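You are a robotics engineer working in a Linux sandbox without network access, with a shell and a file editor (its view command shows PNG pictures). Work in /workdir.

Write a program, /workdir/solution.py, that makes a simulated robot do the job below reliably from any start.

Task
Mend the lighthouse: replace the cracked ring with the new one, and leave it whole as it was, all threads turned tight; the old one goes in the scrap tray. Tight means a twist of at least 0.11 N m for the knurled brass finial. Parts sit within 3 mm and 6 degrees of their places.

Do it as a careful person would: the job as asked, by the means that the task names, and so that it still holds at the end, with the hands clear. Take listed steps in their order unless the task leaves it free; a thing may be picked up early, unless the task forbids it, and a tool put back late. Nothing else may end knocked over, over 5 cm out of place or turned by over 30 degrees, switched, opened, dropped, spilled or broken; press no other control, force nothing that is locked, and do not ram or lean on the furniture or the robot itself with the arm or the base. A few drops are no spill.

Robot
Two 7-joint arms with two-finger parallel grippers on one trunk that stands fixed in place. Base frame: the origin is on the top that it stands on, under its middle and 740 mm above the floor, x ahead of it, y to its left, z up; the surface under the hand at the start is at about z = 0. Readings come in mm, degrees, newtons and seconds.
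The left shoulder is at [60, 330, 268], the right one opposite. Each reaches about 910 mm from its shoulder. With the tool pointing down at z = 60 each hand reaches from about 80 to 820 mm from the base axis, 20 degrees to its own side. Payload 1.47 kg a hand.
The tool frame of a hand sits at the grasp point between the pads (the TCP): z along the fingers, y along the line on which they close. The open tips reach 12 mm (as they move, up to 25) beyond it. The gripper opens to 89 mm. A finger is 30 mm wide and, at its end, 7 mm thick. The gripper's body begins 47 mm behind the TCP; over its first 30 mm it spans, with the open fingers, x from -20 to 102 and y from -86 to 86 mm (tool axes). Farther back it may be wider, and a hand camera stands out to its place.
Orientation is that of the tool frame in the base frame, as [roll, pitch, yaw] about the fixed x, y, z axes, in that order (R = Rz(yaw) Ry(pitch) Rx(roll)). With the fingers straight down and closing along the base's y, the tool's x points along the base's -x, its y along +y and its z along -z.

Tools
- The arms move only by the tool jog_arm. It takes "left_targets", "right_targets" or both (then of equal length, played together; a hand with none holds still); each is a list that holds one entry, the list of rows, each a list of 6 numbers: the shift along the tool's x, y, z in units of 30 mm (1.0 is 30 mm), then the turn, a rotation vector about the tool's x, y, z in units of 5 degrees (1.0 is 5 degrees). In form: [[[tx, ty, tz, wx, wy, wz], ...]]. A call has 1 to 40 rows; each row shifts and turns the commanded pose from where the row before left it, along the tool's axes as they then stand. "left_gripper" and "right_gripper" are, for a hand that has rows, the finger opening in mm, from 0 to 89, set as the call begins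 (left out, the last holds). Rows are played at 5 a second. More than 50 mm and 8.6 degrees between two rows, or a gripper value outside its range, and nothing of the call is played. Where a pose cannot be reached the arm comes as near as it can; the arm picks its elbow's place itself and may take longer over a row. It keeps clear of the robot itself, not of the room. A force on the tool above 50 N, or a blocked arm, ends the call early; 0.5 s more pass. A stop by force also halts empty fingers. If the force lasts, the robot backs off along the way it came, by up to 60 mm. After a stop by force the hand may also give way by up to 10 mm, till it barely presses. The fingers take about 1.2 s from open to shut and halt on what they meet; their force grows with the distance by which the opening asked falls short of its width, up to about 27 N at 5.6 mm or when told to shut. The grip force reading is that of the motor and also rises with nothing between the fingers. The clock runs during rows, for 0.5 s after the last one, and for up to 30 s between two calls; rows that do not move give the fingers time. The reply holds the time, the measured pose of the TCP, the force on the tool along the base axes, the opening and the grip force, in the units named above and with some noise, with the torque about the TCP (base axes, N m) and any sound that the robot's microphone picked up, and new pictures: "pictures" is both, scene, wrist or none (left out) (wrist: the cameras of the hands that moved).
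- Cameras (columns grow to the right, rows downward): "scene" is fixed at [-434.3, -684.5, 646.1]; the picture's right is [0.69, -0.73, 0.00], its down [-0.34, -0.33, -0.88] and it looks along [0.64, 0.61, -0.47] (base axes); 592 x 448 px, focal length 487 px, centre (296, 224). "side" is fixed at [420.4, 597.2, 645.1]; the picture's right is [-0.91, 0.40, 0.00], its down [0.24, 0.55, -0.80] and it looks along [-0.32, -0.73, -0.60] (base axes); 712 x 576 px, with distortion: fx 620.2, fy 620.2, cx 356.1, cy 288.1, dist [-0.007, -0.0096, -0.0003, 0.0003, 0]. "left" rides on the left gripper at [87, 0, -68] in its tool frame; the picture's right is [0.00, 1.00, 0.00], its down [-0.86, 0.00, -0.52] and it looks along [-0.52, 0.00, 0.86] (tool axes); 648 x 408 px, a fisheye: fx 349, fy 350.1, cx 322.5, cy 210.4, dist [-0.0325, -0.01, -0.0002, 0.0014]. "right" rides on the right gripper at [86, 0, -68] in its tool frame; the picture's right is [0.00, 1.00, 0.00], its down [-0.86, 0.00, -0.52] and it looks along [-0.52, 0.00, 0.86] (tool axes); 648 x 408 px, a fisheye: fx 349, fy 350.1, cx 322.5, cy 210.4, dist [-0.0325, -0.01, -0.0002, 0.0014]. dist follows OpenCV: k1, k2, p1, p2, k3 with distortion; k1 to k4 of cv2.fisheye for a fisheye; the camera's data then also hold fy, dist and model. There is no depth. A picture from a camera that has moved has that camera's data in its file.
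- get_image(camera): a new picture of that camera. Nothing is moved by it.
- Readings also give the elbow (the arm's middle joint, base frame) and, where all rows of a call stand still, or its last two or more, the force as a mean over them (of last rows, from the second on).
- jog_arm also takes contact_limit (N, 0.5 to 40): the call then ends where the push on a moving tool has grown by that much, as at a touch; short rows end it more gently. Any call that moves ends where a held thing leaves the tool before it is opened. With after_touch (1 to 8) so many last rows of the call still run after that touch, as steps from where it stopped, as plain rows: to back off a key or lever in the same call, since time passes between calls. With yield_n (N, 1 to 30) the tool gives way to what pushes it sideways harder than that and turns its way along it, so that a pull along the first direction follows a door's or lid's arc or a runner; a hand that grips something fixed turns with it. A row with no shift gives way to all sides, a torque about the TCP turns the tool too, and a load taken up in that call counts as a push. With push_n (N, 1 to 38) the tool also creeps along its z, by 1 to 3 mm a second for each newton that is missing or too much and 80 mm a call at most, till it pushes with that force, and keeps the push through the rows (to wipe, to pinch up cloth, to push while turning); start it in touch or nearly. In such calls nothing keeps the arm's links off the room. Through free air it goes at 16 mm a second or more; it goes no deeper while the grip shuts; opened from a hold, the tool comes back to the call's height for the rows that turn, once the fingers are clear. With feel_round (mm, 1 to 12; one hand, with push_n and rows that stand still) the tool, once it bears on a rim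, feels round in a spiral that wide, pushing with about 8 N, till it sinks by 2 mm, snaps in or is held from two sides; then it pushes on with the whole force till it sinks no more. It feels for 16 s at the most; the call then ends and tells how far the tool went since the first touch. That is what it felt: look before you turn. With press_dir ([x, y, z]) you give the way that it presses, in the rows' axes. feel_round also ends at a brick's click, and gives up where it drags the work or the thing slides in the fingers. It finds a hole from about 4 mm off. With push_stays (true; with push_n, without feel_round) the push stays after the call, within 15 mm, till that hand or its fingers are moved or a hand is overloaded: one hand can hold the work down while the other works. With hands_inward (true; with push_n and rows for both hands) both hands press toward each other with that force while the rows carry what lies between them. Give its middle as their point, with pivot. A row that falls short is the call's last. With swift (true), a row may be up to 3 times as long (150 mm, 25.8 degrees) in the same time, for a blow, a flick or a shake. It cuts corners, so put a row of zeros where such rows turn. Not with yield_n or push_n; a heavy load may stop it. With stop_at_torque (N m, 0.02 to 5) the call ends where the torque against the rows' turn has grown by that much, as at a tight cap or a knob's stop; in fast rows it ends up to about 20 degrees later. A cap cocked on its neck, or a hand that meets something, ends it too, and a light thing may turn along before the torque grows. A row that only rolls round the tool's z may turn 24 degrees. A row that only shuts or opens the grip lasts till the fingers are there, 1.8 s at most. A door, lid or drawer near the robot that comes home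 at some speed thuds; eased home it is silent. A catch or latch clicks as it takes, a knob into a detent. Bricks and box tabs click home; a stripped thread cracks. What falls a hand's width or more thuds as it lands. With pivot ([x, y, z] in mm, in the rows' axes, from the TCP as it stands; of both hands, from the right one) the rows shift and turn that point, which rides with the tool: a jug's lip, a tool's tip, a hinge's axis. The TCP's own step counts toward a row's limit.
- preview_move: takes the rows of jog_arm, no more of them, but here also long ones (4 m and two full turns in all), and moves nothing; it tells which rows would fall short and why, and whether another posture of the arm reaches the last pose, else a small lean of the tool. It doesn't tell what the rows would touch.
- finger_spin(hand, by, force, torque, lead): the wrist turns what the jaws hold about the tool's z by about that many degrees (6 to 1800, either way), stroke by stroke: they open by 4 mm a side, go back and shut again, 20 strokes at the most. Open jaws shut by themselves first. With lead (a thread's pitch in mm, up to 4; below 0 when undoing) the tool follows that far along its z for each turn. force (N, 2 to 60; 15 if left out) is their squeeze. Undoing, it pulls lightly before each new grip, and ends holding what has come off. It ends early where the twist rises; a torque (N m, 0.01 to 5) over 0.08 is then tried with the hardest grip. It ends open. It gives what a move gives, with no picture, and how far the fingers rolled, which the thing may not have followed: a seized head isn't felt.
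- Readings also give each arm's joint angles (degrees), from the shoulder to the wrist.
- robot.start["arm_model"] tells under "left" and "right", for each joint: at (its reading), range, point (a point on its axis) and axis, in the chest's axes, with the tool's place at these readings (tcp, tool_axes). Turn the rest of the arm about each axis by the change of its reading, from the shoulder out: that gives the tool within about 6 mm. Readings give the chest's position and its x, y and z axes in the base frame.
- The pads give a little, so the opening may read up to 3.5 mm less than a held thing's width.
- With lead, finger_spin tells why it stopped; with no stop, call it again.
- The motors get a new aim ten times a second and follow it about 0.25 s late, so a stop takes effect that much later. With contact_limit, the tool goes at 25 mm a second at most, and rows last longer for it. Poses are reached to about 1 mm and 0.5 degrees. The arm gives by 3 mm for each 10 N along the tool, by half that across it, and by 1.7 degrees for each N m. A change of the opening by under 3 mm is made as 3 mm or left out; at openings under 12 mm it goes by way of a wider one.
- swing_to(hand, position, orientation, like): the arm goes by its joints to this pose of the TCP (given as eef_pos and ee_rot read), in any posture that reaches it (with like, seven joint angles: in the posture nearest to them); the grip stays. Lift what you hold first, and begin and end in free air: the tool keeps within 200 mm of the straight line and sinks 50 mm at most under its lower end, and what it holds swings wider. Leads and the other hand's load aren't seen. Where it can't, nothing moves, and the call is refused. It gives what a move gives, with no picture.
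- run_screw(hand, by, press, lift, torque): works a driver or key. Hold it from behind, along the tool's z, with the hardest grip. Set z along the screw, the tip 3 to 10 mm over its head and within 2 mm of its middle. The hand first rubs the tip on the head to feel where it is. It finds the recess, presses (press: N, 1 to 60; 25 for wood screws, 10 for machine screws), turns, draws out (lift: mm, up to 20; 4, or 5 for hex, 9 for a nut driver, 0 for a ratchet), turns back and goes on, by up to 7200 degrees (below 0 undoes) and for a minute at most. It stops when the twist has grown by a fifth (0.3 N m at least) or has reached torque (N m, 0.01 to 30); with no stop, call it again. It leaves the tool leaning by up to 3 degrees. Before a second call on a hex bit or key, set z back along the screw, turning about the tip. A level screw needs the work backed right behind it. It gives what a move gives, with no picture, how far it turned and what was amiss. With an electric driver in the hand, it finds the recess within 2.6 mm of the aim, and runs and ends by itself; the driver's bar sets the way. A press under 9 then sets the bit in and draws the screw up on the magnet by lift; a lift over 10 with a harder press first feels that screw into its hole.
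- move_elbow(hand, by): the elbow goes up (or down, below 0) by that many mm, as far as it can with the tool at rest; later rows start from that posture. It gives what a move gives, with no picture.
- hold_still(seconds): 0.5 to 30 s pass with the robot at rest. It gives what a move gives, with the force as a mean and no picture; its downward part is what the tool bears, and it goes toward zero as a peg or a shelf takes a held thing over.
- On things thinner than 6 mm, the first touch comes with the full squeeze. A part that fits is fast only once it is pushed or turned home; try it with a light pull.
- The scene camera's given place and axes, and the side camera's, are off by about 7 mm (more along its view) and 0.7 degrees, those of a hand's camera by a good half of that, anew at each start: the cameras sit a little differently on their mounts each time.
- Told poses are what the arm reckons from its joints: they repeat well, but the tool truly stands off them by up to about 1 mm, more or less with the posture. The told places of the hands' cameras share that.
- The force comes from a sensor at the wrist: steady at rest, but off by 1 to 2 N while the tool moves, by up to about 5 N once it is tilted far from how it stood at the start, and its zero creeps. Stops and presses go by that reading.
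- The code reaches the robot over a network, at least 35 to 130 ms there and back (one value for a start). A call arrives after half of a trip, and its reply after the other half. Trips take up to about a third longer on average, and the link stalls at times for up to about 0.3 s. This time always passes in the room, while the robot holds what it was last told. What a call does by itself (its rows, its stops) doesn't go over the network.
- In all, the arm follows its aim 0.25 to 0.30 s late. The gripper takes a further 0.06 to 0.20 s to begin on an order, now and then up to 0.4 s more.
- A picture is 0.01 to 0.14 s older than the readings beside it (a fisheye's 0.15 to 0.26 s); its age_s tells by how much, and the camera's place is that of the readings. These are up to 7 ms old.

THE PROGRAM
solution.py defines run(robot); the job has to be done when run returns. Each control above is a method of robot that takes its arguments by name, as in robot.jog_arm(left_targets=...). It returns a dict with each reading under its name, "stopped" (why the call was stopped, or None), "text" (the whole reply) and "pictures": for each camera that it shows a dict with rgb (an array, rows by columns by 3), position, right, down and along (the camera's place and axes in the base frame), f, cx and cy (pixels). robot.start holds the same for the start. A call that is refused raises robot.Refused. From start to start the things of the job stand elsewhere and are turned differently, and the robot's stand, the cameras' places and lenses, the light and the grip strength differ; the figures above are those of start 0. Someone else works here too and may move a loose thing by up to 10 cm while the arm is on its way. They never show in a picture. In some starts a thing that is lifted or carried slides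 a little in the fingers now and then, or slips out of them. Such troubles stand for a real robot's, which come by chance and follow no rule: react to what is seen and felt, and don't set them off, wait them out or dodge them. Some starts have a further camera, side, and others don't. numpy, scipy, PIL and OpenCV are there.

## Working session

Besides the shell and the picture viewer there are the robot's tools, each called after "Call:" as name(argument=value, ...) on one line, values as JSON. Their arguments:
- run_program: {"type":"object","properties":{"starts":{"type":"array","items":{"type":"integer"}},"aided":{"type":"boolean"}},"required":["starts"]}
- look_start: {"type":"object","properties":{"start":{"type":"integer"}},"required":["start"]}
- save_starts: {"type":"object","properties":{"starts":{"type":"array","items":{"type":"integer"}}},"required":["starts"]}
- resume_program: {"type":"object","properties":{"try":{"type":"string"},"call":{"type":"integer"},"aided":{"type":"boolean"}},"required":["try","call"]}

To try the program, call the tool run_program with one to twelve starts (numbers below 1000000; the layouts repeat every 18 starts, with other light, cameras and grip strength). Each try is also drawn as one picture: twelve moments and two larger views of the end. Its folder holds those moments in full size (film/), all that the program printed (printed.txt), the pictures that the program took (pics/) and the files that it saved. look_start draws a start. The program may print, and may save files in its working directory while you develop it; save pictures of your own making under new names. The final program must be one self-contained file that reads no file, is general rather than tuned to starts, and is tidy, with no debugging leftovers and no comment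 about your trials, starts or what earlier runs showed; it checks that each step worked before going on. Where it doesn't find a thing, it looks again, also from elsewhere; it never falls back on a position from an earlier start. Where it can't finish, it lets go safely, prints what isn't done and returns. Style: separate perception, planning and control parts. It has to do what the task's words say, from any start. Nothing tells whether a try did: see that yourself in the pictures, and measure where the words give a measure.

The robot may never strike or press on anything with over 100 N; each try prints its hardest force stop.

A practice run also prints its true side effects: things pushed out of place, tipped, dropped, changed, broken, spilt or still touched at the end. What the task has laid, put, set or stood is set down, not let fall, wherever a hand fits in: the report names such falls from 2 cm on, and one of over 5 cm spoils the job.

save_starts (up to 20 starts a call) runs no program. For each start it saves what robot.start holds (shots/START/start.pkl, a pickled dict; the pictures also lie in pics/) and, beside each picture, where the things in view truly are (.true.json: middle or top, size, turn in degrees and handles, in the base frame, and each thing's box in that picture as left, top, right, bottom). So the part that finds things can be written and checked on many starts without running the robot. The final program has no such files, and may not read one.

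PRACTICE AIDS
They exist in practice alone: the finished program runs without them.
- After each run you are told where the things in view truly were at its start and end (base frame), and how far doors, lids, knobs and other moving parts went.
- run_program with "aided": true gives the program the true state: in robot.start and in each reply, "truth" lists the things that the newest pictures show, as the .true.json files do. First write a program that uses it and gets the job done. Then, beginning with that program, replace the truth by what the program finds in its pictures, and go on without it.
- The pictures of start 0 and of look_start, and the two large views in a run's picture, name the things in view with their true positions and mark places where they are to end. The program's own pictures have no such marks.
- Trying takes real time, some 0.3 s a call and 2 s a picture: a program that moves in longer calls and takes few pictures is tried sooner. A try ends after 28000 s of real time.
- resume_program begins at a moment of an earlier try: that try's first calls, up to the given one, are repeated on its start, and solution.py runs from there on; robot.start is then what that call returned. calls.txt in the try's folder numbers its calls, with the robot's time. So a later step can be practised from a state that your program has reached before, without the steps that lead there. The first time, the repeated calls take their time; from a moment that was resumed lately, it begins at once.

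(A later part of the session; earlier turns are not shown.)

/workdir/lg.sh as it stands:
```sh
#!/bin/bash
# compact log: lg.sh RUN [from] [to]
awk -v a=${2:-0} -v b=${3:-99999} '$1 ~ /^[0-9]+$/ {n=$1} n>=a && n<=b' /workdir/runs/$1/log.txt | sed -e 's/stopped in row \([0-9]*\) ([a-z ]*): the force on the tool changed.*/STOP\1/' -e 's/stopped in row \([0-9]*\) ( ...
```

View /workdir/runs/070_start254/film.png

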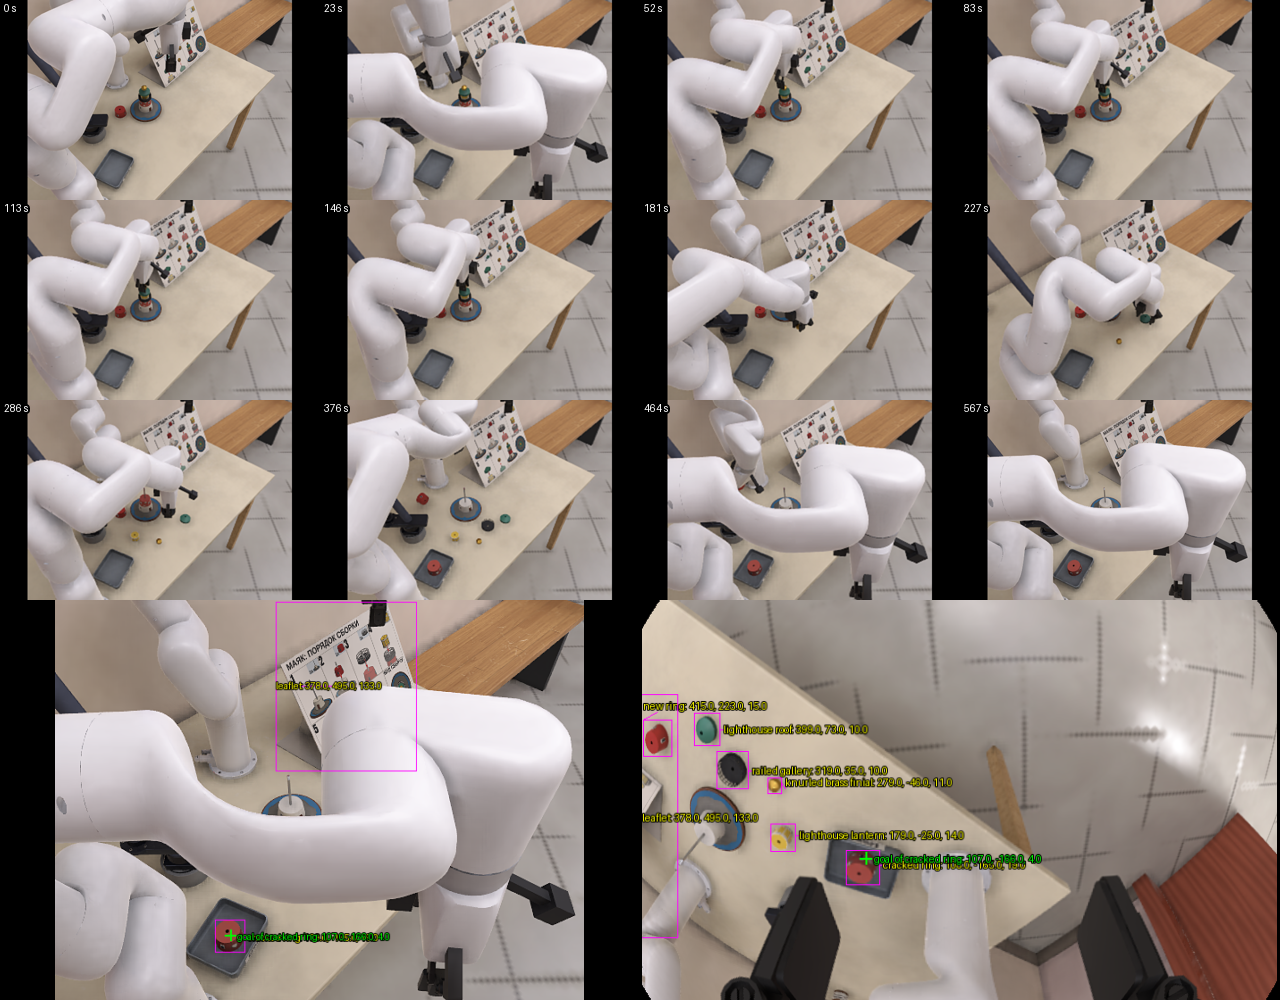

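```bash
cd /workdir && W=260 ./lg.sh 070_start254 200 360 2>/dev/null | head -5; sed -n 200,360p runs/070_start254/log.txt | cut -c1-290
```

```text
200 379.3 r go<travel [223.4,127.5,344.6] [-0.1,70.4] F [-0.8,-0.3,-0.3] T 0.01 op 88.8 0.0 E [25,53] 
PIC 28 look<find<recover
   fit red [  6.5 179.8   0. ] 0.54 moved 5.5 err [-10.5   1.8 -10. ] tilt 98 yaw 50.0
   fit red [ 17.8 178.2   0. ] 0.91 moved 6.1 lean 97.6 to 321 err [  0.8   0.2 -10. ] tilt 98 yaw 50.0
   fit red [  9.  182.7   0. ] 0.56 moved 4.0 lean 180 to -0 err [ -8.    4.7 -10. ] tilt 98 yaw 50.0
   twist table 31.5 true 68.0
   plan pick<fetch<bring 1568 0.2s ['r [102. 113.] roll 60 tilt -30 sw 0.0 c 3.8+0.0', 'r [219. 135.] roll 40 tilt -30 sw 0.0 c 0.1+0.0'] 0
189 361.4 r go<travel [151.7, 76.8, 120.4] [179.6, -29.9, 144.6] F [-0.1, -0.1, -0.4] T 0.0 op 72.5 0.1 J [45, -2, 21, 142, 46, 43, -114] E [13, 40] 
PIC 26 look<take<fetch<bring
   fit red [102.3 113.    0. ] 0.88 moved 0.6 err [-0.7  1.   0. ] tilt 0 yaw 68.0
192 368.1 r feel<go_in [108.9, 107.7, 29.5] [-179.6, -30.1, 144.5] F [0.0, 0.0, -0.3] T 0.01 op 72.5 0.0 J [49, 16, 26, 139, 55, 25, -120] E [65, 113] 
PIC 27 look<take<fetch<bring
   fit red [102.5 112.9   0. ] 0.90 moved 0.2 err [-0.5  0.9  0. ] tilt 0 yaw 68.0
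195 370.9 r set_fingers<shut_on<take [108.9, 107.6, 29.6] [-179.6, -30.0, 144.6] F [-0.1, 0.0, -0.2] T 0.0 op 52.1 26.9 J [49, 16, 26, 139, 55, 25, -120] E [65, 113] 
196 372.7 r go<come_out [109.0, 108.0, 120.3] [179.7, -29.9, 144.9] F [0.2, 0.0, -1.1] T 0.01 op 52.1 27.4 J [48, 0, 25, 140, 48, 38, -108] E [15, 52] 
   plan best<put<deliver<bring 4 0.1s ['r [219. 135.] roll 42 tilt -30 sw 0.0 c 0.1+0.0'] 0
198 375.7 r go<travel [158.8, 121.2, 344.7] [-179.5, -30.0, 130.6] F [-0.4, 0.0, -0.8] T -0.03 op 23.5 1.4 J [41, -15, 20, 119, 36, 68, -80] E [-36, -6] stopped in row 11 (right hand): the held thing left the tool; the comm heard: thud
PRINT Trying again: the new ring has left the fingers.
   plan best<lookout<find<recover 112 0.1s ['r [223. 127.] roll 0 tilt 0 sw 0.0 c 1.0+0.0'] 0
200 379.3 r go<travel [223.4, 127.5, 344.6] [-179.7, -0.1, 70.4] F [-0.8, -0.3, -0.3] T 0.01 op 88.8 0.0 J [32, 1, 38, 96, 0, 82, 0] E [25, 53] 
PIC 28 look<find<recover<bring
   fit red [  6.5 179.8   0. ] 0.54 moved 5.5 err [-10.5   1.8 -10. ] tilt 98 yaw 50.0
   fit red [ 17.8 178.2   0. ] 0.91 moved 6.1 lean 97.6 to 321 err [  0.8   0.2 -10. ] tilt 98 yaw 50.0
   fit red [  9.  182.7   0. ] 0.56 moved 4.0 lean 180 to -0 err [ -8.    4.7 -10. ] tilt 98 yaw 50.0
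   fit red [ 105.7 -168.8    0. ] 0.89 moved 23.2 err [-2.3 -3.8 -4. ] tilt 0 yaw 162.0
   fit red [ 107.9 -157.3    0. ] 0.86 moved 12.3 lean 97.6 to 186 err [-0.1  7.7 -4. ] tilt 0 yaw 162.0
   fit red [ 106.9 -164.1    0. ] 0.86 moved 18.5 lean 180 to -0 err [-1.1  0.9 -4. ] tilt 0 yaw 162.0
   fit red [ 105.7 -168.8    0. ] 0.89 moved 25.1 err [-2.3 -3.8 -4. ] tilt 0 yaw 162.0
   fit red [ 107.4 -164.4    0. ] 0.87 moved 29.9 lean 180 to -0 err [-0.6  0.6 -4. ] tilt 0 yaw 162.0
203   preview no: right hand would fall short: row 3, 4, 5, 6, 7 (row 3: the arm would meet the other arm; short by 11.0 mm and 4.0 degrees; another posture of the arm 
   plan best<lookout<find<recover 84 0.2s ['r [ 18. 178.] roll -140 tilt 0 sw 0.0 c 3.5+0.0'] 0
205 386.0 r go<travel [144.0, 50.4, 345.4] [180.0, -0.4, -45.3] F [-0.6, -0.1, 0.0] T 0.01 op 88.8 0.1 J [24, -24, 42, 114, 16, 84, 107] E [-94, -4] 
PIC 29 look<find<recover<bring
   fit red [  5.2 189.2   0. ] 0.79 moved 15.7 err [-11.8  11.2 -10. ] tilt 98 yaw 50.0
   fit red [ 16.1 178.7   0. ] 0.97 moved 6.6 lean 97.6 to 323 err [ -0.9   0.7 -10. ] tilt 98 yaw 50.0
   fit red [ 13.1 182.9   0. ] 0.77 moved 7.0 lean 180 to -0 err [ -3.9   4.9 -10. ] tilt 98 yaw 50.0
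   fit red [ 105.5 -166.1    0. ] 0.91 moved 18.6 err [-2.5 -1.1 -4. ] tilt 0 yaw 162.0
   fit red [ 106.5 -156.5    0. ] 0.67 moved 18.9 lean 97.6 to 159 err [-1.5  8.5 -4. ] tilt 0 yaw 162.0
   fit red [ 107.4 -162.     0. ] 0.85 moved 19.5 lean 180 to -0 err [-0.6  3.  -4. ] tilt 0 yaw 162.0
208   preview no: right hand would fall short: row 9, 10, 11, 12, 13, 14, 15, 16, 17 (row 9: the arm would meet the other arm; short by 13.0 mm and 12.0 degrees; anothe
209   preview no: right hand would fall short: row 8, 9, 10, 11, 12, 13, 14, 15, 16 (row 8: the arm would meet the other arm; short by 16.0 mm and 13.0 degrees; another
211 394.2 r go<rest [398.0, -360.7, 399.6] [179.7, 0.0, -5.0] F [-0.3, 0.0, -0.1] T 0.0 op 88.8 0.2 J [9, -25, -10, 112, -4, 92, 5] E [-77, -23] 
   plan best<lookout<inspect<recover 40 2.2s ['l [ 16. 179.] roll 40 tilt 0 sw 0.0 c 2.4+10.8'] 2.0
   plan best<sweep<calibrate<inspect 23 1.4s ['l [219. 135.] roll -90 tilt 0 sw 180 c 1.1+6.6'] 2.0
   plan best<lookout<calibrate<inspect 15 0.9s ['l [219. 135.] roll -20 tilt 0 sw 0.0 c 0.5+6.0'] 2.0
   plan best<lookout<calibrate<inspect 15 0.1s ['l [219. 135.] roll 0 tilt 0 sw 0.0 c 1.3+0.0'] 2.0
216 400.8 l go<travel [219.1, 134.1, 309.6] [-179.9, -0.2, -70.7] F [-0.3, 0.2, 0.3] T -0.02 op 88.8 0.1 J [50, -45, 0, 140, 0, 84, -20] E [-111, 132] 
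PIC 30 look<calibrate<inspect<recover
219 403.9 l go<travel [281.5, 57.7, 198.9] [179.9, 0.3, -50.9] F [-0.1, 0.0, 0.3] T -0.01 op 88.8 0.0 J [44, -21, 5, 142, 2, 58, -2] E [-43, 36] 
PIC 31 look<calibrate<inspect<recover
222 408.6 l go<travel [219.5, 135.0, 200.8] [-179.9, 0.1, -140.7] F [0.2, 0.1, 0.2] T -0.01 op 88.8 0.0 J [62, -45, -10, 158, -8, 67, -82] E [-72, 158] 
PIC 32 look<calibrate<inspect<recover
225 415.7 l go<travel [219.9, 134.8, 200.9] [-179.8, 0.1, 39.3] F [0.0, -0.1, 0.3] T -0.01 op 88.8 0.1 J [19, -49, 27, 157, 21, 71, 69] E [-190, 42] 
PIC 33 look<calibrate<inspect<recover
228 420.4 l go<travel [220.1, 134.6, 199.8] [-179.9, 0.1, -50.6] F [-0.2, -0.1, 0.3] T -0.02 op 88.8 0.0 J [40, -45, 8, 158, 6, 66, -6] E [-134, 105] 
229 421.3 l lift_elbow<travel<calibrate<inspect [220.1, 134.5, 199.9] [-179.9, 0.1, -50.5] F [-0.1, 0.0, 0.3] T -0.02 op 88.8 0.0 J [40, -45, 8, 158, 6, 66, -6] E [-134, 105] 
PIC 34 look<calibrate<inspect<recover
   plan best<lookout<close_views<inspect 22 1.4s ['l [ 16. 179.] roll 40 tilt 0 sw 0.0 c 2.4+8.4'] 0
233 426.8 l go<travel [167.1, 104.3, 199.2] [-179.5, 0.2, -56.3] F [-0.1, -0.4, 0.1] T -0.02 op 88.8 0.1 J [47, -46, 15, 158, 11, 67, -2] E [-130, 121] stopped in row 5 (left hand): the arm was blocked (upper arm on someth the left upper arm leant on something, up to 46 N hardest press of 
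234 428.4 l wait<go<travel<close_views [167.3, 104.3, 199.1] [-179.5, 0.2, -56.2] F [-0.1, 0.0, 0.3] T -0.01 op 88.8 0.0 J [47, -46, 15, 158, 11, 67, -2] E [-130, 122] 
235 430.1 l go<travel [219.9, 134.3, 200.1] [179.9, 0.1, -50.5] F [0.0, -0.2, 0.3] T -0.01 op 88.8 0.0 J [40, -45, 9, 158, 7, 66, -6] E [-134, 103] 
PRINT Trying again: the left arm was stopped on its way.
   plan best<righting<pick<fetch 10 0.1s ['l [ 16. 179.] roll 69 tilt 25 sw 0.0 c 4.7+2.4'] 0
237 432.8 l go<travel [58.7, 146.9, 129.8] [-179.6, 25.1, -37.2] F [0.1, -0.3, 0.4] T -0.02 op 72.9 0.1 J [49, -37, 23, 163, 26, 77, 17] E [-106, 93] 
PIC 35 look<take<fetch<bring
   fit red [ 18.5 177.5   0. ] 0.85 moved 2.7 lean 97.6 to 321 err [  1.5  -0.5 -10. ] tilt 98 yaw 50.0
240 435.2 l go<trim [61.0, 144.9, 130.7] [179.6, 25.1, -37.5] F [-0.4, -0.1, 0.4] T -0.04 op 72.9 0.1 J [49, -37, 22, 162, 26, 76, 16] E [-104, 90] 
241 440.6 l feel<go_in [26.0, 172.3, 35.5] [-180.0, 24.9, -37.4] F [-0.4, -0.1, 0.6] T -0.03 op 72.9 0.1 J [56, -25, 31, 174, 39, 53, 15] E [-70, 56] 
PIC 36 look<take<fetch<bring
   fit red [ 19.2 176.9   0. ] 0.41 moved 0.9 lean 97.6 to 327 err [  2.2  -1.1 -10. ] tilt 98 yaw 50.0
244 443.1 l go<trim [25.7, 171.3, 34.6] [-180.0, 24.9, -37.4] F [-0.3, -0.3, 0.3] T -0.05 op 72.9 0.0 J [56, -25, 32, 174, 39, 53, 15] E [-69, 53] 
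245 444.3 l go<trim [26.8, 171.3, 35.3] [-180.0, 24.9, -37.4] F [-0.3, 0.0, 0.2] T -0.03 op 72.9 0.0 J [56, -25, 31, 174, 39, 53, 14] E [-70, 54] 
246 446.4 l set_fingers<shut_on<take [26.8, 171.3, 35.2] [-179.7, 25.1, -37.2] F [-0.5, 0.1, 0.4] T -0.02 op 53.1 27.7 J [55, -24, 32, 174, 38, 53, 15] E [-69, 52] 
247 448.2 l go<come_out [26.8, 172.4, 130.9] [179.6, 25.3, -37.5] F [-0.3, -0.3, -0.4] T -0.05 op 53.1 27.8 J [55, -47, 23, 168, 30, 82, 20] E [-122, 141]  the left upper arm leant on something, up to 34 N
248 449.8 l wait<go<come_out<take [26.9, 172.3, 131.0] [179.6, 25.3, -37.5] F [-0.3, -0.3, -0.3] T -0.05 op 53.1 27.3 J [55, -47, 23, 168, 30, 82, 20] E [-122, 141]  the left upper arm leant on something, up to 8 N
249 451.6 l go<come_out [27.2, 170.8, 35.4] [179.9, 24.9, -37.4] F [0.0, -0.5, 0.0] T -0.03 op 53.1 27.3 J [55, -25, 32, 174, 39, 53, 14] E [-71, 54]  the left upper arm leant on something, up to 5 N
PRINT Trying again: the left arm was stopped on its way.
250 453.4 l go<come_out [27.2, 170.7, 129.8] [-179.7, 25.1, -37.1] F [-0.3, -0.1, -0.4] T -0.04 op 53.1 27.3 J [55, -47, 24, 168, 30, 81, 20] E [-121, 137] 
   plan best<park<deliver<bring 108 1.4s ['l [480. 234.] roll 80 tilt -60 sw 0.0 c 6.1+1.5'] 0
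252 456.3 l go<travel [26.1, 171.8, 139.2] [-179.7, 25.7, -37.0] F [-0.3, 0.0, -0.5] T -0.03 op 52.7 27.2 J [55, -48, 23, 167, 29, 84, 20] E [-123, 140] stopped in row 2 (left hand): the arm was blocked (upper arm on someth the left upper arm leant on something, up to 50 N hardest press of
253 457.9 l wait<go<travel<set_down [26.3, 171.6, 139.3] [-179.7, 25.7, -37.0] F [-0.5, -0.1, -0.6] T -0.04 op 52.7 27.9 J [55, -48, 23, 167, 29, 84, 20] E [-123, 140]  the left upper arm leant on something, up to 8 N
254 459.1 l go<travel [27.4, 171.2, 130.3] [-179.8, 25.0, -37.0] F [-0.2, -0.4, -0.3] T -0.04 op 52.7 27.4 J [55, -47, 23, 168, 30, 81, 20] E [-122, 140]  the left upper arm leant on something, up to 5 N
PRINT Trying again: the left arm was stopped on its way.
   plan best<park<deliver<bring 108 1.1s ['l [500. 174.] roll 80 tilt -60 sw 0.0 c 6.3+1.3'] 0
256 462.5 l go<travel [25.5, 173.6, 136.5] [-179.9, 25.8, -36.9] F [-1.8, 0.1, -0.4] T -0.08 op 52.7 27.7 J [58, -47, 19, 167, 28, 82, 22] E [-110, 147] stopped in row 2 (left hand): the arm was blocked (upper arm on someth the left upper arm leant on something, up to 55 N hardest press of
257 464.1 l wait<go<travel<set_down [25.5, 173.7, 135.6] [-179.9, 25.9, -36.9] F [-0.4, -0.1, -0.5] T -0.04 op 52.7 27.3 J [55, -48, 22, 167, 29, 83, 20] E [-121, 142]  the left upper arm leant on something, up to 21 N
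258 465.3 l go<travel [27.9, 170.5, 130.9] [179.9, 25.1, -36.9] F [-0.6, -0.2, -0.4] T -0.05 op 52.7 27.4 J [55, -47, 23, 168, 29, 81, 20] E [-119, 140]  the left upper arm leant on something, up to 19 N
PRINT Trying again: the left arm was stopped on its way.
   plan best<park<deliver<bring 108 1.4s ['l [460. 194.] roll 80 tilt -60 sw 0.0 c 6.5+1.5'] 0
260 469.0 l go<travel [26.8, 172.3, 140.3] [-180.0, 25.8, -36.8] F [-0.3, -0.2, -0.3] T -0.05 op 52.7 27.8 J [61, -46, 16, 167, 26, 82, 24] E [-99, 151] stopped in row 2 (left hand): the arm was blocked (upper arm on someth the left upper arm leant on something, up to 52 N
261 470.6 l wait<go<travel<set_down [26.9, 172.3, 140.4] [-180.0, 25.8, -36.8] F [-0.5, -0.2, -0.6] T -0.05 op 52.7 26.6 J [61, -46, 16, 167, 26, 82, 24] E [-99, 151] 
262 471.8 l go<travel [27.5, 170.7, 130.7] [179.8, 25.0, -36.9] F [-0.4, -0.2, -0.3] T -0.05 op 52.7 27.6 J [61, -46, 17, 168, 26, 79, 24] E [-97, 147] 
PRINT Trying again: the left arm was stopped on its way.
   plan best<park<deliver<bring 108 1.7s ['l [420. 214.] roll 80 tilt -60 sw 0.0 c 6.3+2.0'] 0
264 476.4 l go<travel [25.6, 171.9, 167.9] [-180.0, 26.0, -36.7] F [-0.3, -0.2, -0.4] T -0.04 op 52.7 27.3 J [66, -48, 9, 164, 22, 86, 29] E [-81, 167] stopped in row 4 (left hand): the arm was blocked (upper arm on someth the left upper arm leant on something, up to 67 N hardest press of 
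265 478.0 l wait<go<travel<set_down [25.6, 171.9, 168.0] [180.0, 25.9, -36.7] F [-0.3, 0.0, -0.3] T -0.02 op 52.7 26.8 J [66, -48, 10, 164, 22, 86, 29] E [-81, 167] 
266 479.4 l go<travel [27.6, 171.7, 130.6] [179.9, 25.2, -36.8] F [-0.4, 0.1, -0.4] T -0.03 op 52.7 27.1 J [66, -45, 11, 169, 23, 78, 27] E [-78, 154] 
PRINT Trying again: the left arm was stopped on its way.
   plan best<park<deliver<bring 108 1.7s ['l [460. 154.] roll 80 tilt -60 sw 0.0 c 8.7+0.6'] 0
268 486.3 l go<travel [404.2, 69.8, 84.1] [-179.8, -60.1, 55.9] F [1.3, 0.5, -1.0] T 0.08 op 52.7 27.2 J [-60, -54, 115, 121, -7, 58, 117] E [-85, -242] 
PIC 37 look<set_down<deliver<bring
   held red [-20.7  -0.1  21.4] -72.8 score 0.74 change [-2.3 -0.1  4. ] err [-2.2 -0.6 -1. ] tilt 13 yaw 159.0
271 488.8 l go<trim [402.9, 69.0, 87.0] [179.4, -60.3, 56.6] F [1.7, 0.4, -1.1] T 0.13 op 52.7 27.5 J [-59, -54, 115, 121, -7, 58, 117] E [-87, -241] 
272 493.8 l feel<go_in [453.1, 143.6, 48.4] [-180.0, -60.2, 56.4] F [1.0, 0.3, -0.8] T 0.07 op 52.7 27.3 J [-68, -57, 116, 129, -9, 43, 117] E [-54, -259] 
273 497.6 l feel<set_down [453.4, 144.2, 32.0] [179.9, -60.2, 56.4] F [1.4, 0.3, -0.9] T 0.11 op 52.7 27.5 J [-69, -59, 118, 128, -7, 41, 117] E [-50, -264] stopped in row 16 (left hand): the force on the tool changed by as muc
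274 498.7 l wait<relieve<set_down<deliver [453.4, 144.2, 32.1] [179.9, -60.2, 56.4] F [1.4, 0.4, -0.8] T 0.11 op 52.7 27.2 J [-69, -59, 118, 128, -7, 41, 117] E [-50, -264] 
275 500.1 l set_fingers<let_go<set_down [453.4, 144.2, 32.0] [179.9, -60.2, 56.4] F [1.7, 0.3, -0.5] T 0.15 op 68.9 0.1 J [-69, -59, 118, 128, -7, 41, 117] E [-50, -264] 
276 501.7 l go<come_out [403.4, 68.7, 87.2] [179.9, -60.2, 56.5] F [1.4, 0.3, -0.4] T 0.12 op 68.9 0.1 J [-59, -54, 115, 121, -7, 59, 117] E [-85, -241] 
   plan best<lookout<find<recover 61 0.1s ['l [528. 151.] roll 40 tilt 0 sw 0.0 c 0.3+0.0'] 0
278 505.2 l go<travel [529.7, 151.2, 344.5] [179.8, 0.3, 19.1] F [-0.1, -0.1, 0.0] T -0.02 op 88.8 0.2 J [-29, 8, 55, 91, -6, 83, 44] E [84, -1] 
PIC 38 look<find<recover<bring
   fit red [461.3 153.8   0. ] 0.88 moved 9.5 err [ 2.3 -0.2  0. ] tilt 0 yaw 159.0
   fit red [464.6 154.2   0. ] 0.73 moved 12.8 lean 97.6 to 162 err [5.6 0.2 0. ] tilt 0 yaw 159.0
   fit red [465.8 154.6   0. ] 0.79 moved 14.0 lean 180 to 0 err [6.8 0.6 0. ] tilt 0 yaw 159.0
   fit red [ 105.3 -168.     0. ] 0.87 moved 33.3 err [-2.7 -3.  -4. ] tilt 0 yaw 162.0
   fit red [ 121.4 -158.5    0. ] 0.85 moved 15.0 lean 97.6 to 283 err [13.4  6.5 -4. ] tilt 0 yaw 162.0
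   fit red [ 109.4 -163.7    0. ] 0.83 moved 27.6 lean 180 to 0 err [ 1.4  1.3 -4. ] tilt 0 yaw 162.0
   fit red [ 105.2 -168.1    0. ] 0.87 moved 38.0 err [-2.8 -3.1 -4. ] tilt 0 yaw 162.0
   plan best<lookout<find<recover 58 0.1s ['l [461. 154.] roll -40 tilt 0 sw 0.0 c 0.1+0.0'] 0
282 510.7 l go<travel [460.8, 154.4, 344.5] [-179.9, 0.2, -63.8] F [0.0, 0.1, -0.1] T -0.01 op 88.8 0.0 J [-31, -12, 48, 106, 9, 82, -48] E [-6, -49] 
283 511.6 l lift_elbow<travel<find<recover [460.9, 154.3, 344.5] [-179.9, 0.2, -63.8] F [0.0, -0.1, -0.3] T -0.02 op 88.8 0.0 J [-31, -12, 48, 106, 9, 82, -48] E [-6, -49] 
PIC 39 look<find<recover<bring
   fit red [459.3 152.8   0. ] 0.85 moved 3.4 err [ 0.3 -1.2  0. ] tilt 0 yaw 159.0
   fit red [460.1 149.8   0. ] 0.65 moved 4.6 lean 97.6 to 64 err [ 1.1 -4.2  0. ] tilt 0 yaw 159.0
   fit red [458.9 148.2   0. ] 0.66 moved 4.8 lean 180 to 0 err [-0.1 -5.8  0. ] tilt 0 yaw 159.0
   fit red [ 104.9 -168.3    0. ] 0.52 moved 26.7 err [-3.1 -3.3 -4. ] tilt 0 yaw 162.0
   fit red [ 108.  -164.6    0. ] 0.52 moved 22.1 lean 180 to -0 err [ 0.   0.4 -4. ] tilt 0 yaw 162.0
   plan best<lookout<inspect<recover 60 0.1s ['l [459. 153.] roll 20 tilt 0 sw 0.0 c 0.5+0.0'] 0
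   plan best<lookout<close_views<inspect 30 0.1s ['l [459. 153.] roll 20 tilt 0 sw 0.0 c 0.5+0.0'] 0
288 516.6 l go<travel [494.0, 150.6, 119.6] [-179.8, 0.4, -4.1] F [0.0, 0.0, -0.1] T -0.02 op 88.8 0.0 J [-30, 14, 54, 125, -16, 47, 30] E [111, 14] 
289 518.0 l lift_elbow<travel<close_views<inspect [493.8, 151.0, 120.0] [-179.7, 0.4, -4.1] F [0.1, 0.2, 0.0] T -0.02 op 88.8 0.0 J [0, 9, 22, 125, -5, 46, 22] E [94, -21] 
PIC 40 look<close_views<inspect<recover
   plan best<lookout<close_views<inspect 24 0.1s ['l [459. 153.] roll -40 tilt 0 sw 0.0 c 0.7+0.0'] 0
293 522.2 l go<travel [474.7, 120.9, 119.8] [-179.9, -0.3, -63.9] F [0.0, -0.2, 0.1] T -0.02 op 88.8 0.0 J [-1, 8, 28, 127, -5, 45, -33] E [87, -22] 
PIC 41 look<close_views<inspect<recover
   plan best<lookout<close_views<inspect 18 0.1s ['l [459. 153.] roll 60 tilt 0 sw 0.0 c 0.7+0.0'] 0
297 527.6 l go<travel [488.1, 173.3, 120.1] [179.8, 0.0, 36.3] F [0.1, 0.0, 0.0] T -0.02 op 88.8 0.1 J [2, 6, 18, 129, -2, 44, 58] E [80, -18] 
PIC 42 look<close_views<inspect<recover
   fit red [460.9 154.2   0. ] 0.80 moved 2.1 err [1.9 0.2 0. ] tilt 0 yaw 159.0
   fit red [468.3 156.6   0. ] 0.38 moved 9.8 lean 97.6 to 198 err [9.3 2.6 0. ] tilt 0 yaw 159.0
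   fit red [465.3 152.8   0. ] 0.47 moved 5.9 lean 180 to -0 err [ 6.3 -1.2  0. ] tilt 0 yaw 159.0
301 533.8 l go<rest [399.8, 359.3, 400.8] [-179.9, 0.1, 5.0] F [0.0, 0.0, -0.3] T -0.02 op 88.8 0.0 J [-4, -24, 0, 112, 0, 92, 0] E [-73, -4] 
   plan pick<fetch<bring 2014 0.7s ['r [461. 154.] roll 20 tilt -30 sw 0.0 c 0.3+0.0', 'r [220. 134.] roll 70 tilt -30 sw 0.0 c 0.4+0.0'] 0.5
   plan best<lookout<close_views<read_windows 58 0.1s ['l [461. 154.] roll 20 tilt 0 sw 0.0 c 0.5+0.0'] 0.5
305 537.7 l go<travel [494.5, 151.8, 129.5] [-179.8, 0.0, -3.7] F [0.0, 0.0, -0.1] T -0.02 op 88.8 0.1 J [7, 7, 15, 125, -3, 47, 20] E [87, -25] 
PIC 43 look<close_views<read_windows<note_windows
   fit red [461.5 154.1   0. ] 0.83 moved 0.6 err [2.5 0.1 0. ] tilt 0 yaw 159.0
   windows 68.28166028040776 0.457 0.0
   windows 68.28166028040776 0.457 0.0
   twist table 23.3 true 159.0
309 543.4 l go<rest [400.2, 360.6, 399.3] [179.9, -0.1, 4.8] F [0.2, -0.1, -0.1] T -0.02 op 88.8 0.1 J [-6, -24, 1, 112, 0, 91, 0] E [-74, -10] 
   plan pick<fetch<bring 2015 0.6s ['r [461. 154.] roll -40 tilt -30 sw 0.0 c 0.5+0.0', 'r [220. 134.] roll 10 tilt -30 sw 0.0 c 0.0+0.2'] 0.5
312 549.6 r go<travel [401.5, 143.1, 120.1] [-179.7, -29.8, 10.0] F [-0.9, 0.1, -0.3] T -0.01 op 72.9 0.0 J [37, 21, 23, 115, -56, 36, 91] E [108, 109] 
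PIC 44 look<take<fetch<bring
   fit red [459.4 154.1   0. ] 0.86 moved 2.1 err [0.4 0.1 0. ] tilt 0 yaw 159.0
315 552.0 r go<trim [399.6, 143.4, 120.3] [179.6, -30.2, 10.8] F [-0.7, 0.1, -0.1] T -0.01 op 72.9 0.0 J [38, 21, 22, 115, -56, 36, 91] E [106, 109] 
316 557.4 r feel<go_in [450.9, 152.7, 30.2] [-180.0, -29.9, 10.2] F [-0.5, 0.1, -0.5] T 0.0 op 72.9 0.1 J [40, 37, 15, 106, -67, 30, 98] E [157, 151] 
PIC 45 look<take<fetch<bring
   fit red [451.4 146.1   0. ] 0.00 moved 11.3 err [ 36.4 -76.9   0. ] tilt 0 yaw 166.0
PRINT Trying again: the new ring is not where it was.
PRINT Giving up: a step failed too often.
319 560.0 r set_fingers<back_off [450.9, 152.7, 30.1] [-180.0, -29.9, 10.2] F [-0.6, 0.0, -0.4] T 0.01 op 84.8 0.0 J [40, 37, 15, 106, -67, 30, 98] E [157, 151] 
320 561.7 r go<come_out [399.6, 142.9, 120.3] [-180.0, -29.9, 10.3] F [-0.9, 0.1, -0.3] T -0.01 op 84.8 0.0 J [38, 21, 22, 115, -55, 36, 91] E [106, 109] 
322 567.4 r go<rest [397.9, -358.6, 400.3] [-179.9, 0.2, -4.9] F [-0.5, -0.1, 0.0] T 0.01 op 84.8 0.1 J [8, -25, -9, 112, -4, 92, 4] E [-76, -19] 
PRINT Not done: the new ring is not on the lighthouse; the gallery is not on the lighthouse; the lantern is not on the lighthouse; the roof is not on the lighthouse; the finial is not on the lighthouse; the finial has not been tightened.
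PRINT calls 322 pics 46 real 568
```

```bash
cd /workdir && sed -n 108,300p src/d_plan.py; sed -n 436,480p src/d_plan.py
```

```text
def trespass(free):
    """The cost of having this little room to an unknown area, which may be the space under a leaning thing."""
    return np.interp(free, (-60, -20, 10), (14, 2, 0))


def parallax(place, eye, other_eye):
    """The angle between two lines of sight to a place."""
    return np.degrees(np.arccos(min(unit(eye - place) @ unit(other_eye - place), 1.0)))


def way(shoulder, stances, step, turn):
    """Stances at short intervals along a way through these, swinging round the shoulder."""
    ends = np.array([[azimuth(s.point - shoulder), gap(s.point, shoulder), s.point[2], s.az, s.tilt]
                     for s in stances])
    steps = []
    for first, last in zip(ends, ends[1:]):
        change = last - first
        length = np.linalg.norm([np.radians(change[0]) * max(first[1], last[1]), *change[1:3]])
        count = int(np.ceil(max(length / step, np.hypot(*change[3:]) / turn)))
        steps += [Stance(shoulder + radius * heading(bearing) + z * UP, az, tilt)
                  for bearing, radius, z, az, tilt in np.linspace(first, last, count + 1)[1:]]
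    return steps or list(stances[-1:])


def flipped(joints):
    """Whether a wrist has turned inside out, as it may on a way that leads it close by straight."""
    return abs(joints[4]) > 110 and joints[5] < -20


class Chain:
    """The links of an arm. It follows its tool by the least motion of the joints, so its elbow can be foreseen."""

    def __init__(self, model, chest):
        self.zero, self.limits = np.array(model['at']), np.transpose(model['range'])
        self.points, self.axes = chest + model['point'], unit(np.array(model['axis']))
        self.tcp, self.tool = chest + model['tcp'], np.transpose(model['tool_axes'])

    def pose(self, joints):
        """A point on each joint's axis, those axes, and the origin and axes of the tool."""
        own_turns = Rotation.from_rotvec(self.axes * (joints - self.zero)[:, None], degrees=True).as_matrix()
        turn, shift, points, axes = np.eye(3), np.zeros(3), [], []
        for own, point, axis in zip(own_turns, self.points, self.axes):
            points.append(turn @ point + shift)
            axes.append(turn @ axis)
            turn = turn @ own
            shift = points[-1] - turn @ point
        return np.array(points), np.array(axes), turn @ self.tcp + shift, turn @ self.tool

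    def follow(self, joints, stances):
        """For each stance in turn: the joints, points from the elbow to the wrist, and how far the tool stays off."""
        track = []
        points, axes, origin, frame = self.pose(joints)
        for stance in stances:
            for _ in range(2):
                rates = np.vstack([np.cross(axes, origin - points).T / 1000, axes.T])
                due = np.r_[(stance.point - origin) / 1000, Rotation.from_matrix(stance.frame @ frame.T).as_rotvec()]
                step = rates.T @ np.linalg.solve(rates @ rates.T + 1e-5 * np.eye(6), due)
                joints = np.clip(joints + np.degrees(step), *self.limits)
                points, axes, origin, frame = self.pose(joints)
            track.append((joints, np.linspace(points[3], points[5], 8), np.linalg.norm(stance.point - origin)))
        return [np.array(column) for column in zip(*track)]


@dataclass(frozen=True, eq=False)
class Visit:
    """How a hand goes in to a place: from ready, in free air, to goal, where it may roll by sweep."""
    arm: object
    place: np.ndarray
    ready: Stance
    goal: Stance
    hold: Hold = None
    sweep: float = 0.0
    cost: float = 0.0

    @property
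    def eye(self):
        """Where the camera is while the hand stands ready."""
        return self.ready.point + self.ready.frame @ self.arm.camera.place

    def stances(self):
        rolled = [replace(self.goal, az=self.goal.az + self.sweep * share) for share in (0.5, 1)]
        return [self.ready, self.goal] + (rolled if self.sweep else [])


def make_visit(arm, place, where, hold, az, sweep=0.0):
    """Onto the rod the hand goes straight down, onto the table along its fingers."""
    goal = hold.stance(place, az)
    back = (ROD_TOP + 24 - place[2]) * UP if where == 'rod' else -105 * goal.frame[:, 2]
    return Visit(arm, place, goal.shifted(back), goal, hold, sweep)


class Planner:
    """Chooses the arm, the way round of its hand and the spots where parts are parked."""

    def __init__(self, scene, arms, can_do):
        """can_do tells whether an arm reaches all through a visit."""
        self.scene, self.arms, self.can_do = scene, arms, can_do
        self.failed = []      # visits that went wrong, to be done in another way if there is one

    def blocks(self, arm, without=()):
        """What this arm keeps clear of: the scene, and the other hand at rest."""
        rests = [self.resting(other) for other in self.arms if other is not arm]
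        return self.scene.blocks(without) + [Block(s.point + 20 * heading(s.az) - 25 * UP, 100, 300) for s in rests]

    # ---- costs

    @staticmethod
    def stretch(arm, wrists):
        """How awkward these places of its wrist are for the arm."""
        reach, across = (np.linalg.norm((wrists - arm.shoulder * [1, side, 1])[..., :2], axis=-1) for side in (1, -1))
        cost = ((reach - 400) / 250) ** 2 + 2 * ramp(reach, 260, 160) \
            + 1.5 * ramp(across, 300, 235) + 18 * ramp(across, 235, 195)
        return np.where(reach > farthest(wrists[..., 2]), np.inf, cost)

    def strain(self, arm, stance):
        roll = abs(stance.az - arm.bearing(stance.point))
        return np.inf if roll > MOST_ROLL else 0.6 * (roll / 90) ** 2 + self.stretch(arm, stance.wrist)

    @staticmethod
    def crowding(stance, cloud, blocks, room):
        """How near the hand comes to known things, and how much of it hangs low or far out over unknown ones."""
        points = stance.point + cloud @ stance.frame.T
        clearance = min(block.distance(points).min() for block in blocks)
        exposed = (points[:, 2] < TALLEST) | (np.linalg.norm(points[:, :2], axis=1) > FREE_ROUND)
        free = np.where(exposed, read_plan(room, points), np.inf)
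        return np.inf if clearance < 0 else \
            5 * ramp(clearance, 35, 0) ** 2 + 12 * ramp(free, 40, 0).mean() + trespass(free.min())

    def posture_cost(self, visit, room):
        """The cost of joints near their ends, of a forearm low over unknown things and of a stray elbow.

        No camera watches the room behind and beside the robot, and a wall may be close.
        """
        arm = visit.arm
        route = self.route(arm, visit.ready)
        coming = way(arm.shoulder, [arm.stance] + route, 50, 12)
        joints, forearms, misses = arm.chain.follow(arm.joints, coming + way(arm.shoulder, visit.stances(), 50, 12))
        sag = 50 * ramp(abs(visit.goal.tilt), 30, 55)      # of the wrist's motor, while the hand leans far over
        low = forearms[forearms[..., 2] - sag < TALLEST]
        elbows = np.vstack([arm.elbow, forearms[:, 0]])
        outside = np.maximum((elbows - arm.shoulder) * [-1, np.sign(arm.shoulder[1]), 0], 0)
        stray = np.interp(np.linalg.norm(outside, axis=1), (130, 200, 260, 300), (0, 5, 6, 20))
        to_go = np.minimum(joints - arm.chain.limits[0], arm.chain.limits[1] - joints)[len(coming) // 2:].min()
        jerk = abs(np.diff(joints, axis=0)).max()
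        return stray[len(coming):].max() + stray.max() - stray[0] \
            + trespass(read_plan(room, low).min(initial=99) - 25 - sag / 2) \
            + 4 * ramp(to_go, 10, 0) + 2 * ramp(jerk, 25, 60) + 8 * ramp(misses.max(), 3, 12) + 6 * flipped(joints[-1])

    def failures(self, visit):
        return sum(f.arm is visit.arm and gap(f.place, visit.place) < 25 and abs(f.goal.az - visit.goal.az) < 25
                   for f in self.failed)

    def priced(self, visits, opening, without, extra=lambda visit: 0.0):
        """The visits that seem possible, cheapest first."""
        cloud, room = hand_points(opening), self.scene.room()
        blocks = {arm: self.blocks(arm, without) for arm in self.arms}
        priced = []
        for visit in visits:
            arm = visit.arm
            cost = max(self.strain(arm, s) for s in visit.stances()) + 5 * self.failures(visit) ** 2 + extra(visit)
            if cost < np.inf:
                cost += max(self.crowding(s, cloud, blocks[arm], room) for s in visit.stances()) \
                    + 8 * hidden(visit.eye, visit.place)
            if cost < np.inf:
                priced.append(replace(visit, cost=cost))
        return sorted(priced, key=lambda visit: visit.cost)

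    @staticmethod
    def azimuths(arm, place, step=10):
        return arm.bearing(place) + np.arange(-140, 141, step)

    @staticmethod
    def changing_to(arm):
        return (0 if arm.camera.calibrated else 1.5) + (0.5 if arm.origin[2] > REST_HEIGHT - 20 else 0)

    def choose(self, options, most=np.inf):
        """The cheapest option that can be done, or None; an option is a list of visits and an extra cost."""
        postures, verdicts, room = {}, {}, self.scene.room()
        queue = sorted((extra + sum(v.cost for v in visits), k, False) for k, (visits, extra) in enumerate(options))
        while queue and queue[0][0] < most and len(verdicts) < 150:
            cost, k, appraised = heapq.heappop(queue)
            visits = options[k][0]
            if not all(verdicts.get(visit, True) for visit in visits):
                continue
            if not appraised:
                postures.update({visit: self.posture_cost(visit, room) for visit in visits if visit not in postures})
                heapq.heappush(queue, (cost + sum(postures[visit] for visit in visits), k, True))
            elif all(verdicts.get(visit) or verdicts.setdefault(visit, self.can_do(visit)) for visit in visits):
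                return options[k]
        return None

    def best(self, visits, most=np.inf):

    # ---- routes

    def routes(self, arm, goal):
        """Ways to the goal: first those that keep clear of everything, from low to high, then the least tight."""
        start = arm.stance
        cloud = hand_points(arm.opening)
        if arm.part:
            origin, frame = arm.hold.pose(np.zeros(3), np.eye(3))
            cloud = np.vstack([cloud, origin + arm.part.shape.body()[::6] @ frame.T])
        blocks, room = self.blocks(arm), self.scene.room()

        def swept(stances):
            return np.vstack([s.point + cloud @ s.frame.T for s in way(arm.shoulder, stances, 25, 15)])

        def clearances(points):
            return np.array([block.distance(points).min() for block in blocks])

        wanted = np.minimum(clearances(np.vstack([swept([start]), swept([goal])])) - 3, 15)
        tight = []
        for level in (min(start.point[2], goal.point[2], LOW_WAY), 200, LOW_WAY, TALLEST - 45, HIGH_WAY):
            for reach in (np.inf, 420):
                ends = [raised(arm.shoulder, end, level, reach) for end in (start, goal)]
                across = swept(ends)
                lack = 16 - read_plan(room, across[across[:, 2] < TALLEST]).min(initial=99)
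                if lack <= 0 or level == HIGH_WAY:
                    lack = max(wanted - clearances(swept([start] + ends + [goal])))
                    if lack <= 0:
                        yield ends + [goal]
                    else:
                        tight.append((lack, ends + [goal]))
        yield from (stances for _, stances in sorted(tight, key=lambda entry: entry[0]))

    def route(self, arm, goal):
        return next(self.routes(arm, goal))
```

```bash
cd /workdir && sed -n '205,222p;296,312p' runs/070_start252/log.txt | cut -c1-250
```

```text
190   preview no: left hand would fall short: row 11, 12, 13, 15, 16, 17 (row 11: the arm would meet the other arm; short by 13.0 mm and 2.0 degrees; no clear posture r
191   preview no: left hand would fall short: row 11, 12, 13, 14, 15, 16, 17 (row 11: the arm would meet the other arm; short by 34.0 mm and 7.0 degrees; another postur
192   preview no: left hand would fall short: row 11, 12, 13, 14, 15, 16, 17 (row 11: the arm would meet the other arm; short by 33.0 mm and 6.0 degrees; no clear postu
193   preview no: left hand would fall short: row 14, 15, 16, 17 (row 14: the arm would meet the other arm; short by 0.0 mm and 7.0 degrees; another posture of the arm 
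194   preview no: left hand would fall short: row 13, 14, 15, 16, 17 (row 13: the arm would meet the other arm; short by 0.0 mm and 7.0 degrees; another posture of the 
195   preview no: left hand would fall short: row 11, 12, 13, 14, 15, 16, 17 (row 11: the arm would meet the other arm; short by 16.0 mm and 1.0 degrees; another postur
196   preview no: left hand would fall short: row 13, 14, 15, 16, 17 (row 13: the arm would meet the other arm; short by 0.0 mm and 12.0 degrees; another posture of the
197   preview no: left hand would fall short: row 14, 15, 16, 17 (row 14: the arm would meet the other arm; short by 0.0 mm and 12.0 degrees; no clear posture reaches t
198   preview no: left hand would fall short: row 11, 12, 13 (row 11: the arm would meet the other arm; short by 13.0 mm and 1.0 degrees; another posture of the arm rea
199   preview no: left hand would fall short: row 11, 12, 13, 15, 16, 17 (row 11: the arm would meet the other arm; short by 11.0 mm and 3.0 degrees; no clear posture r
   plan best<sweep<calibrate<fetch 23 2.7s None None
PRINT Trying again: no hand can turn above the lighthouse.
   plan pick<fetch<bring 1254 3.5s ['r [ 140. -150.] roll 140 tilt -30 sw 0.0 c 1.7+3.5', 'r [109. 165.] roll 20 tilt -30 sw 0.0 c 0.5+0.0'] 0.5
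202 350.7 r go<travel [146.8, -146.6, 200.1] [179.8, -30.2, -153.8] F [0.1, -0.3, 0.1] T -0.04 op 72.8 0.1 J [75, -31, -23, 148, 4, 86, -148] E [-6, -111] 
PIC 25 look<take<fetch<bring
   fit blue [ 140.5 -150.5    0. ] 0.98 moved 0.6 err [ 0.5 -0.5  0. ] tilt 0 yaw -90.0
   onrod red [ 140.5 -150.5   53. ] 0.85 err [ 0.5 -0.5  1. ] tilt 0 yaw -90.0
205 357.9 r feel<go_in [147.0, -146.8, 81.1] [-179.7, -30.0, -154.1] F [-0.1, -0.4, 0.1] T -0.03 op 72.8 0.0 J [77, -15, -26, 158, 7, 62, -157] E [15, -36] 
277 476.7 r go<come_out [147.1, -146.6, 199.7] [-179.8, -30.0, -150.5] F [0.2, -0.1, 0.0] T -0.03 op 72.8 0.1 J [48, -27, 2, 147, 11, 88, -162] E [-62, -66] 
PIC 36 look<thread_on<deliver<bring
   fit blue [ 140.4 -150.4    0. ] 0.98 moved 0.4 err [ 0.4 -0.4  0. ] tilt 0 yaw -90.0
   onrod red [ 141.1 -150.3   52.9] 0.87 err [ 0.1 -0.3  0.9] tilt 0 yaw -99.0
281 486.5 r go<rest [398.4, -360.4, 399.2] [-179.7, -0.2, -5.1] F [0.4, -0.1, 0.3] T 0.0 op 72.8 0.0 J [-23, -26, 13, 112, 6, 92, -6] E [-71, 44] 
282 487.4 r lift_elbow<rest<make_way_for<can_do [398.4, -360.3, 399.1] [-179.7, -0.2, -5.1] F [0.5, -0.2, 0.3] T 0.01 op 72.8 0.2 J [-23, -26, 13, 112, 6, 92, -6] E [-71, 44] 
   plan best<lookout<close_views<read_windows 55 1.4s ['l [ 140. -150.] roll 100 tilt 0 sw 0.0 c 2.7+0.0'] 2.0
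284 492.2 l go<travel [206.3, -127.4, 185.2] [-179.9, -0.1, 19.6] F [0.4, -0.1, 0.1] T 0.0 op 88.7 0.0 J [37, 5, 35, 118, -4, 56, 94] E [38, -67] 
PIC 37 look<close_views<read_windows<note_windows
   fit blue [ 136.1 -152.1    0. ] 0.51 moved 4.6 err [-3.9 -2.1  0. ] tilt 0 yaw -90.0
PRINT Trying again: the lighthouse is not where it was.
STEP 7 bring gallery rod after call 286
288 499.1 l go<rest [400.0, 360.4, 398.5] [179.8, 0.1, 5.0] F [0.4, -0.1, -0.1] T -0.01 op 88.7 0.2 J [9, -25, -10, 112, -4, 92, 4] E [-74, 22] 
   plan best<lookout<find<recover 112 0.9s ['r [ 210. -150.] roll 0 tilt 0 sw 0.0 c 1.5+0.0'] 0.5
290 502.1 r go<travel [287.0, -57.9, 345.4] [-179.8, 0.1, 50.1] F [0.1, -0.3, 0.2] T 0.0 op 88.7 0.1 J [0, -31, 36, 120, 18, 86, -18] E [-118, 30] 
291 503.4 r lift_elbow<travel<find<recover [287.3, -58.1, 345.2] [-179.8, 0.1, 50.1] F [0.3, -0.4, 0.2] T 0.0 op 88.7 0.0 J [25, -25, 18, 120, 8, 83, -8] E [-80, -20] 
PIC 38 look<find<recover<bring
```

```bash
cd /workdir && cat dev/e241.py; cat src/a_head.py | sed -n 1,16p; grep -n "raised(\|calibrated" src/*.py; sed -n '/^class Camera/,/^class View/p' src/c_see.py | head -40; sed -n 196,200p runs/070_start254/calls.txt
```

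```text
RESUME = ('', 0)
def _steps(self):
    sc = self.scene; L = self.arms[0]
    print('at', L.stance, L.opening)
    sc.rock.where, sc.rock.place = 'table', at((140, -50), 0)
    sc.tray.where, sc.tray.place, sc.tray.yaw = 'table', at((101, 191), 0), -96
    sc.new.where, sc.new.place = 'table', at((232, 6), 0)
    for p, xy, t in zip(sc.upper, ((450, 130), (260, 111), (379, 291), (338, 170)), (0, 20, 71, 0)): p.where, p.place, p.twist = 'table', at(xy, 0), t
    g = sc.upper[0]; g.where, g.shaken = 'lost', True
    import json, glob
    for f in sorted(glob.glob('/workdir/runs/067_start241/pics/*_left.json'))[1:9]:
        j = json.load(open(f))
        A = np.array([j[k] for k in ('right', 'down', 'along')]); fr = Rotation.from_matrix(np.linalg.solve(A, L.camera.told_axes)).as_matrix()
        sc.table.add(View(cv2.imread(f[:-4] + 'png')[:, :, ::-1].copy(), L.camera, np.array(j['position']) - fr @ L.camera.told_place, fr, 89))
    self.look(self.arms[1])
    return _steps0(self)[4:]
Job.steps = _steps
"""Mend the lighthouse: swap the cracked ring for the new one and screw the finial tight.

The file has four parts: the models of the things, perception, planning and control.
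Lengths are in mm and angles in degrees, in the base frame unless a name says otherwise.
"""
import heapq
from contextlib import contextmanager, suppress
from dataclasses import dataclass, replace

import cv2
import numpy as np
from scipy.optimize import least_squares
from scipy.spatial.transform import Rotation

UP = np.array([0.0, 0.0, 1.0])

src/c_see.py:18:        self.calibrated = False
src/c_see.py:475:    camera.calibrated = True
src/d_plan.py:102:def raised(shoulder, stance, z, reach):
src/d_plan.py:282:        return (0 if arm.camera.calibrated else 1.5) + (0.5 if arm.origin[2] > REST_HEIGHT - 20 else 0)
src/d_plan.py:458:                ends = [raised(arm.shoulder, end, level, reach) for end in (start, goal)]
src/e_arm.py:175:        self._follow([raised(self.shoulder, self.stance, HIGH_WAY, 420)], 40)
src/f_job.py:221:        if arm.camera.calibrated:
src/f_job.py:517:        visit = self.planner.sweep([arm for arm in self.arms if arm.camera.calibrated], -1)
class Camera:
    """A hand's camera: its lens, and its place on the tool as corrected by calibration."""

    def __init__(self, picture, origin, frame):
        self.focal = np.array([picture['f'], picture.get('fy', picture['f'])])
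        self.centre = np.array([picture['cx'], picture['cy']])
        self.dist = np.array(picture.get('dist', np.zeros(4)))
        self.told_place = (np.array(picture['position']) - origin) @ frame
        self.told_axes = np.array([picture[k] for k in ('right', 'down', 'along')]) @ frame
        self.correct(np.zeros(8))
        self.calibrated = False
        self.tint = None      # of the table, in this camera's pictures

    def correct(self, error):
        """Shift along and turn about the camera's axes, then the whole tool's lean off its readings."""
        self.place = self.told_place + error[:3] @ self.told_axes
        self.axes = Rotation.from_rotvec(error[3:6], degrees=True).as_matrix() @ self.told_axes
        self.lean = Rotation.from_rotvec([*error[6:8], 0], degrees=True).as_matrix()

    def project(self, points):
        """Pixels of points that are given in the tool frame."""
        q = (points - self.place) @ self.axes.T
        off = np.maximum(np.linalg.norm(q[..., :2], axis=-1, keepdims=True), 1e-9)
        angle = np.minimum(np.arctan2(off, q[..., 2:]), 1.45)
        bent = angle * np.polyval(np.r_[self.dist[3::-1], 1], angle ** 2)
        return self.centre + self.focal * q[..., :2] * bent / off


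def ramp(x, low, high):
    return np.clip((x - low) / (high - low), 0, 1)


def sample(image, uv):
    """Values of an image at pixel places of any shape; zero outside it."""
    flat = np.nan_to_num(uv, nan=-9).astype(np.float32).reshape(-1, uv.shape[-2], 2)
    values = cv2.remap(image, flat, None, cv2.INTER_LINEAR)
    return values.reshape(uv.shape[:-1] + image.shape[2:])


def tint_of(rgb):
196 372.7 s jog_arm
197 373.0 s preview_move
198 375.7 s jog_arm
199 376.2 s preview_move
200 379.3 s jog_arm
```

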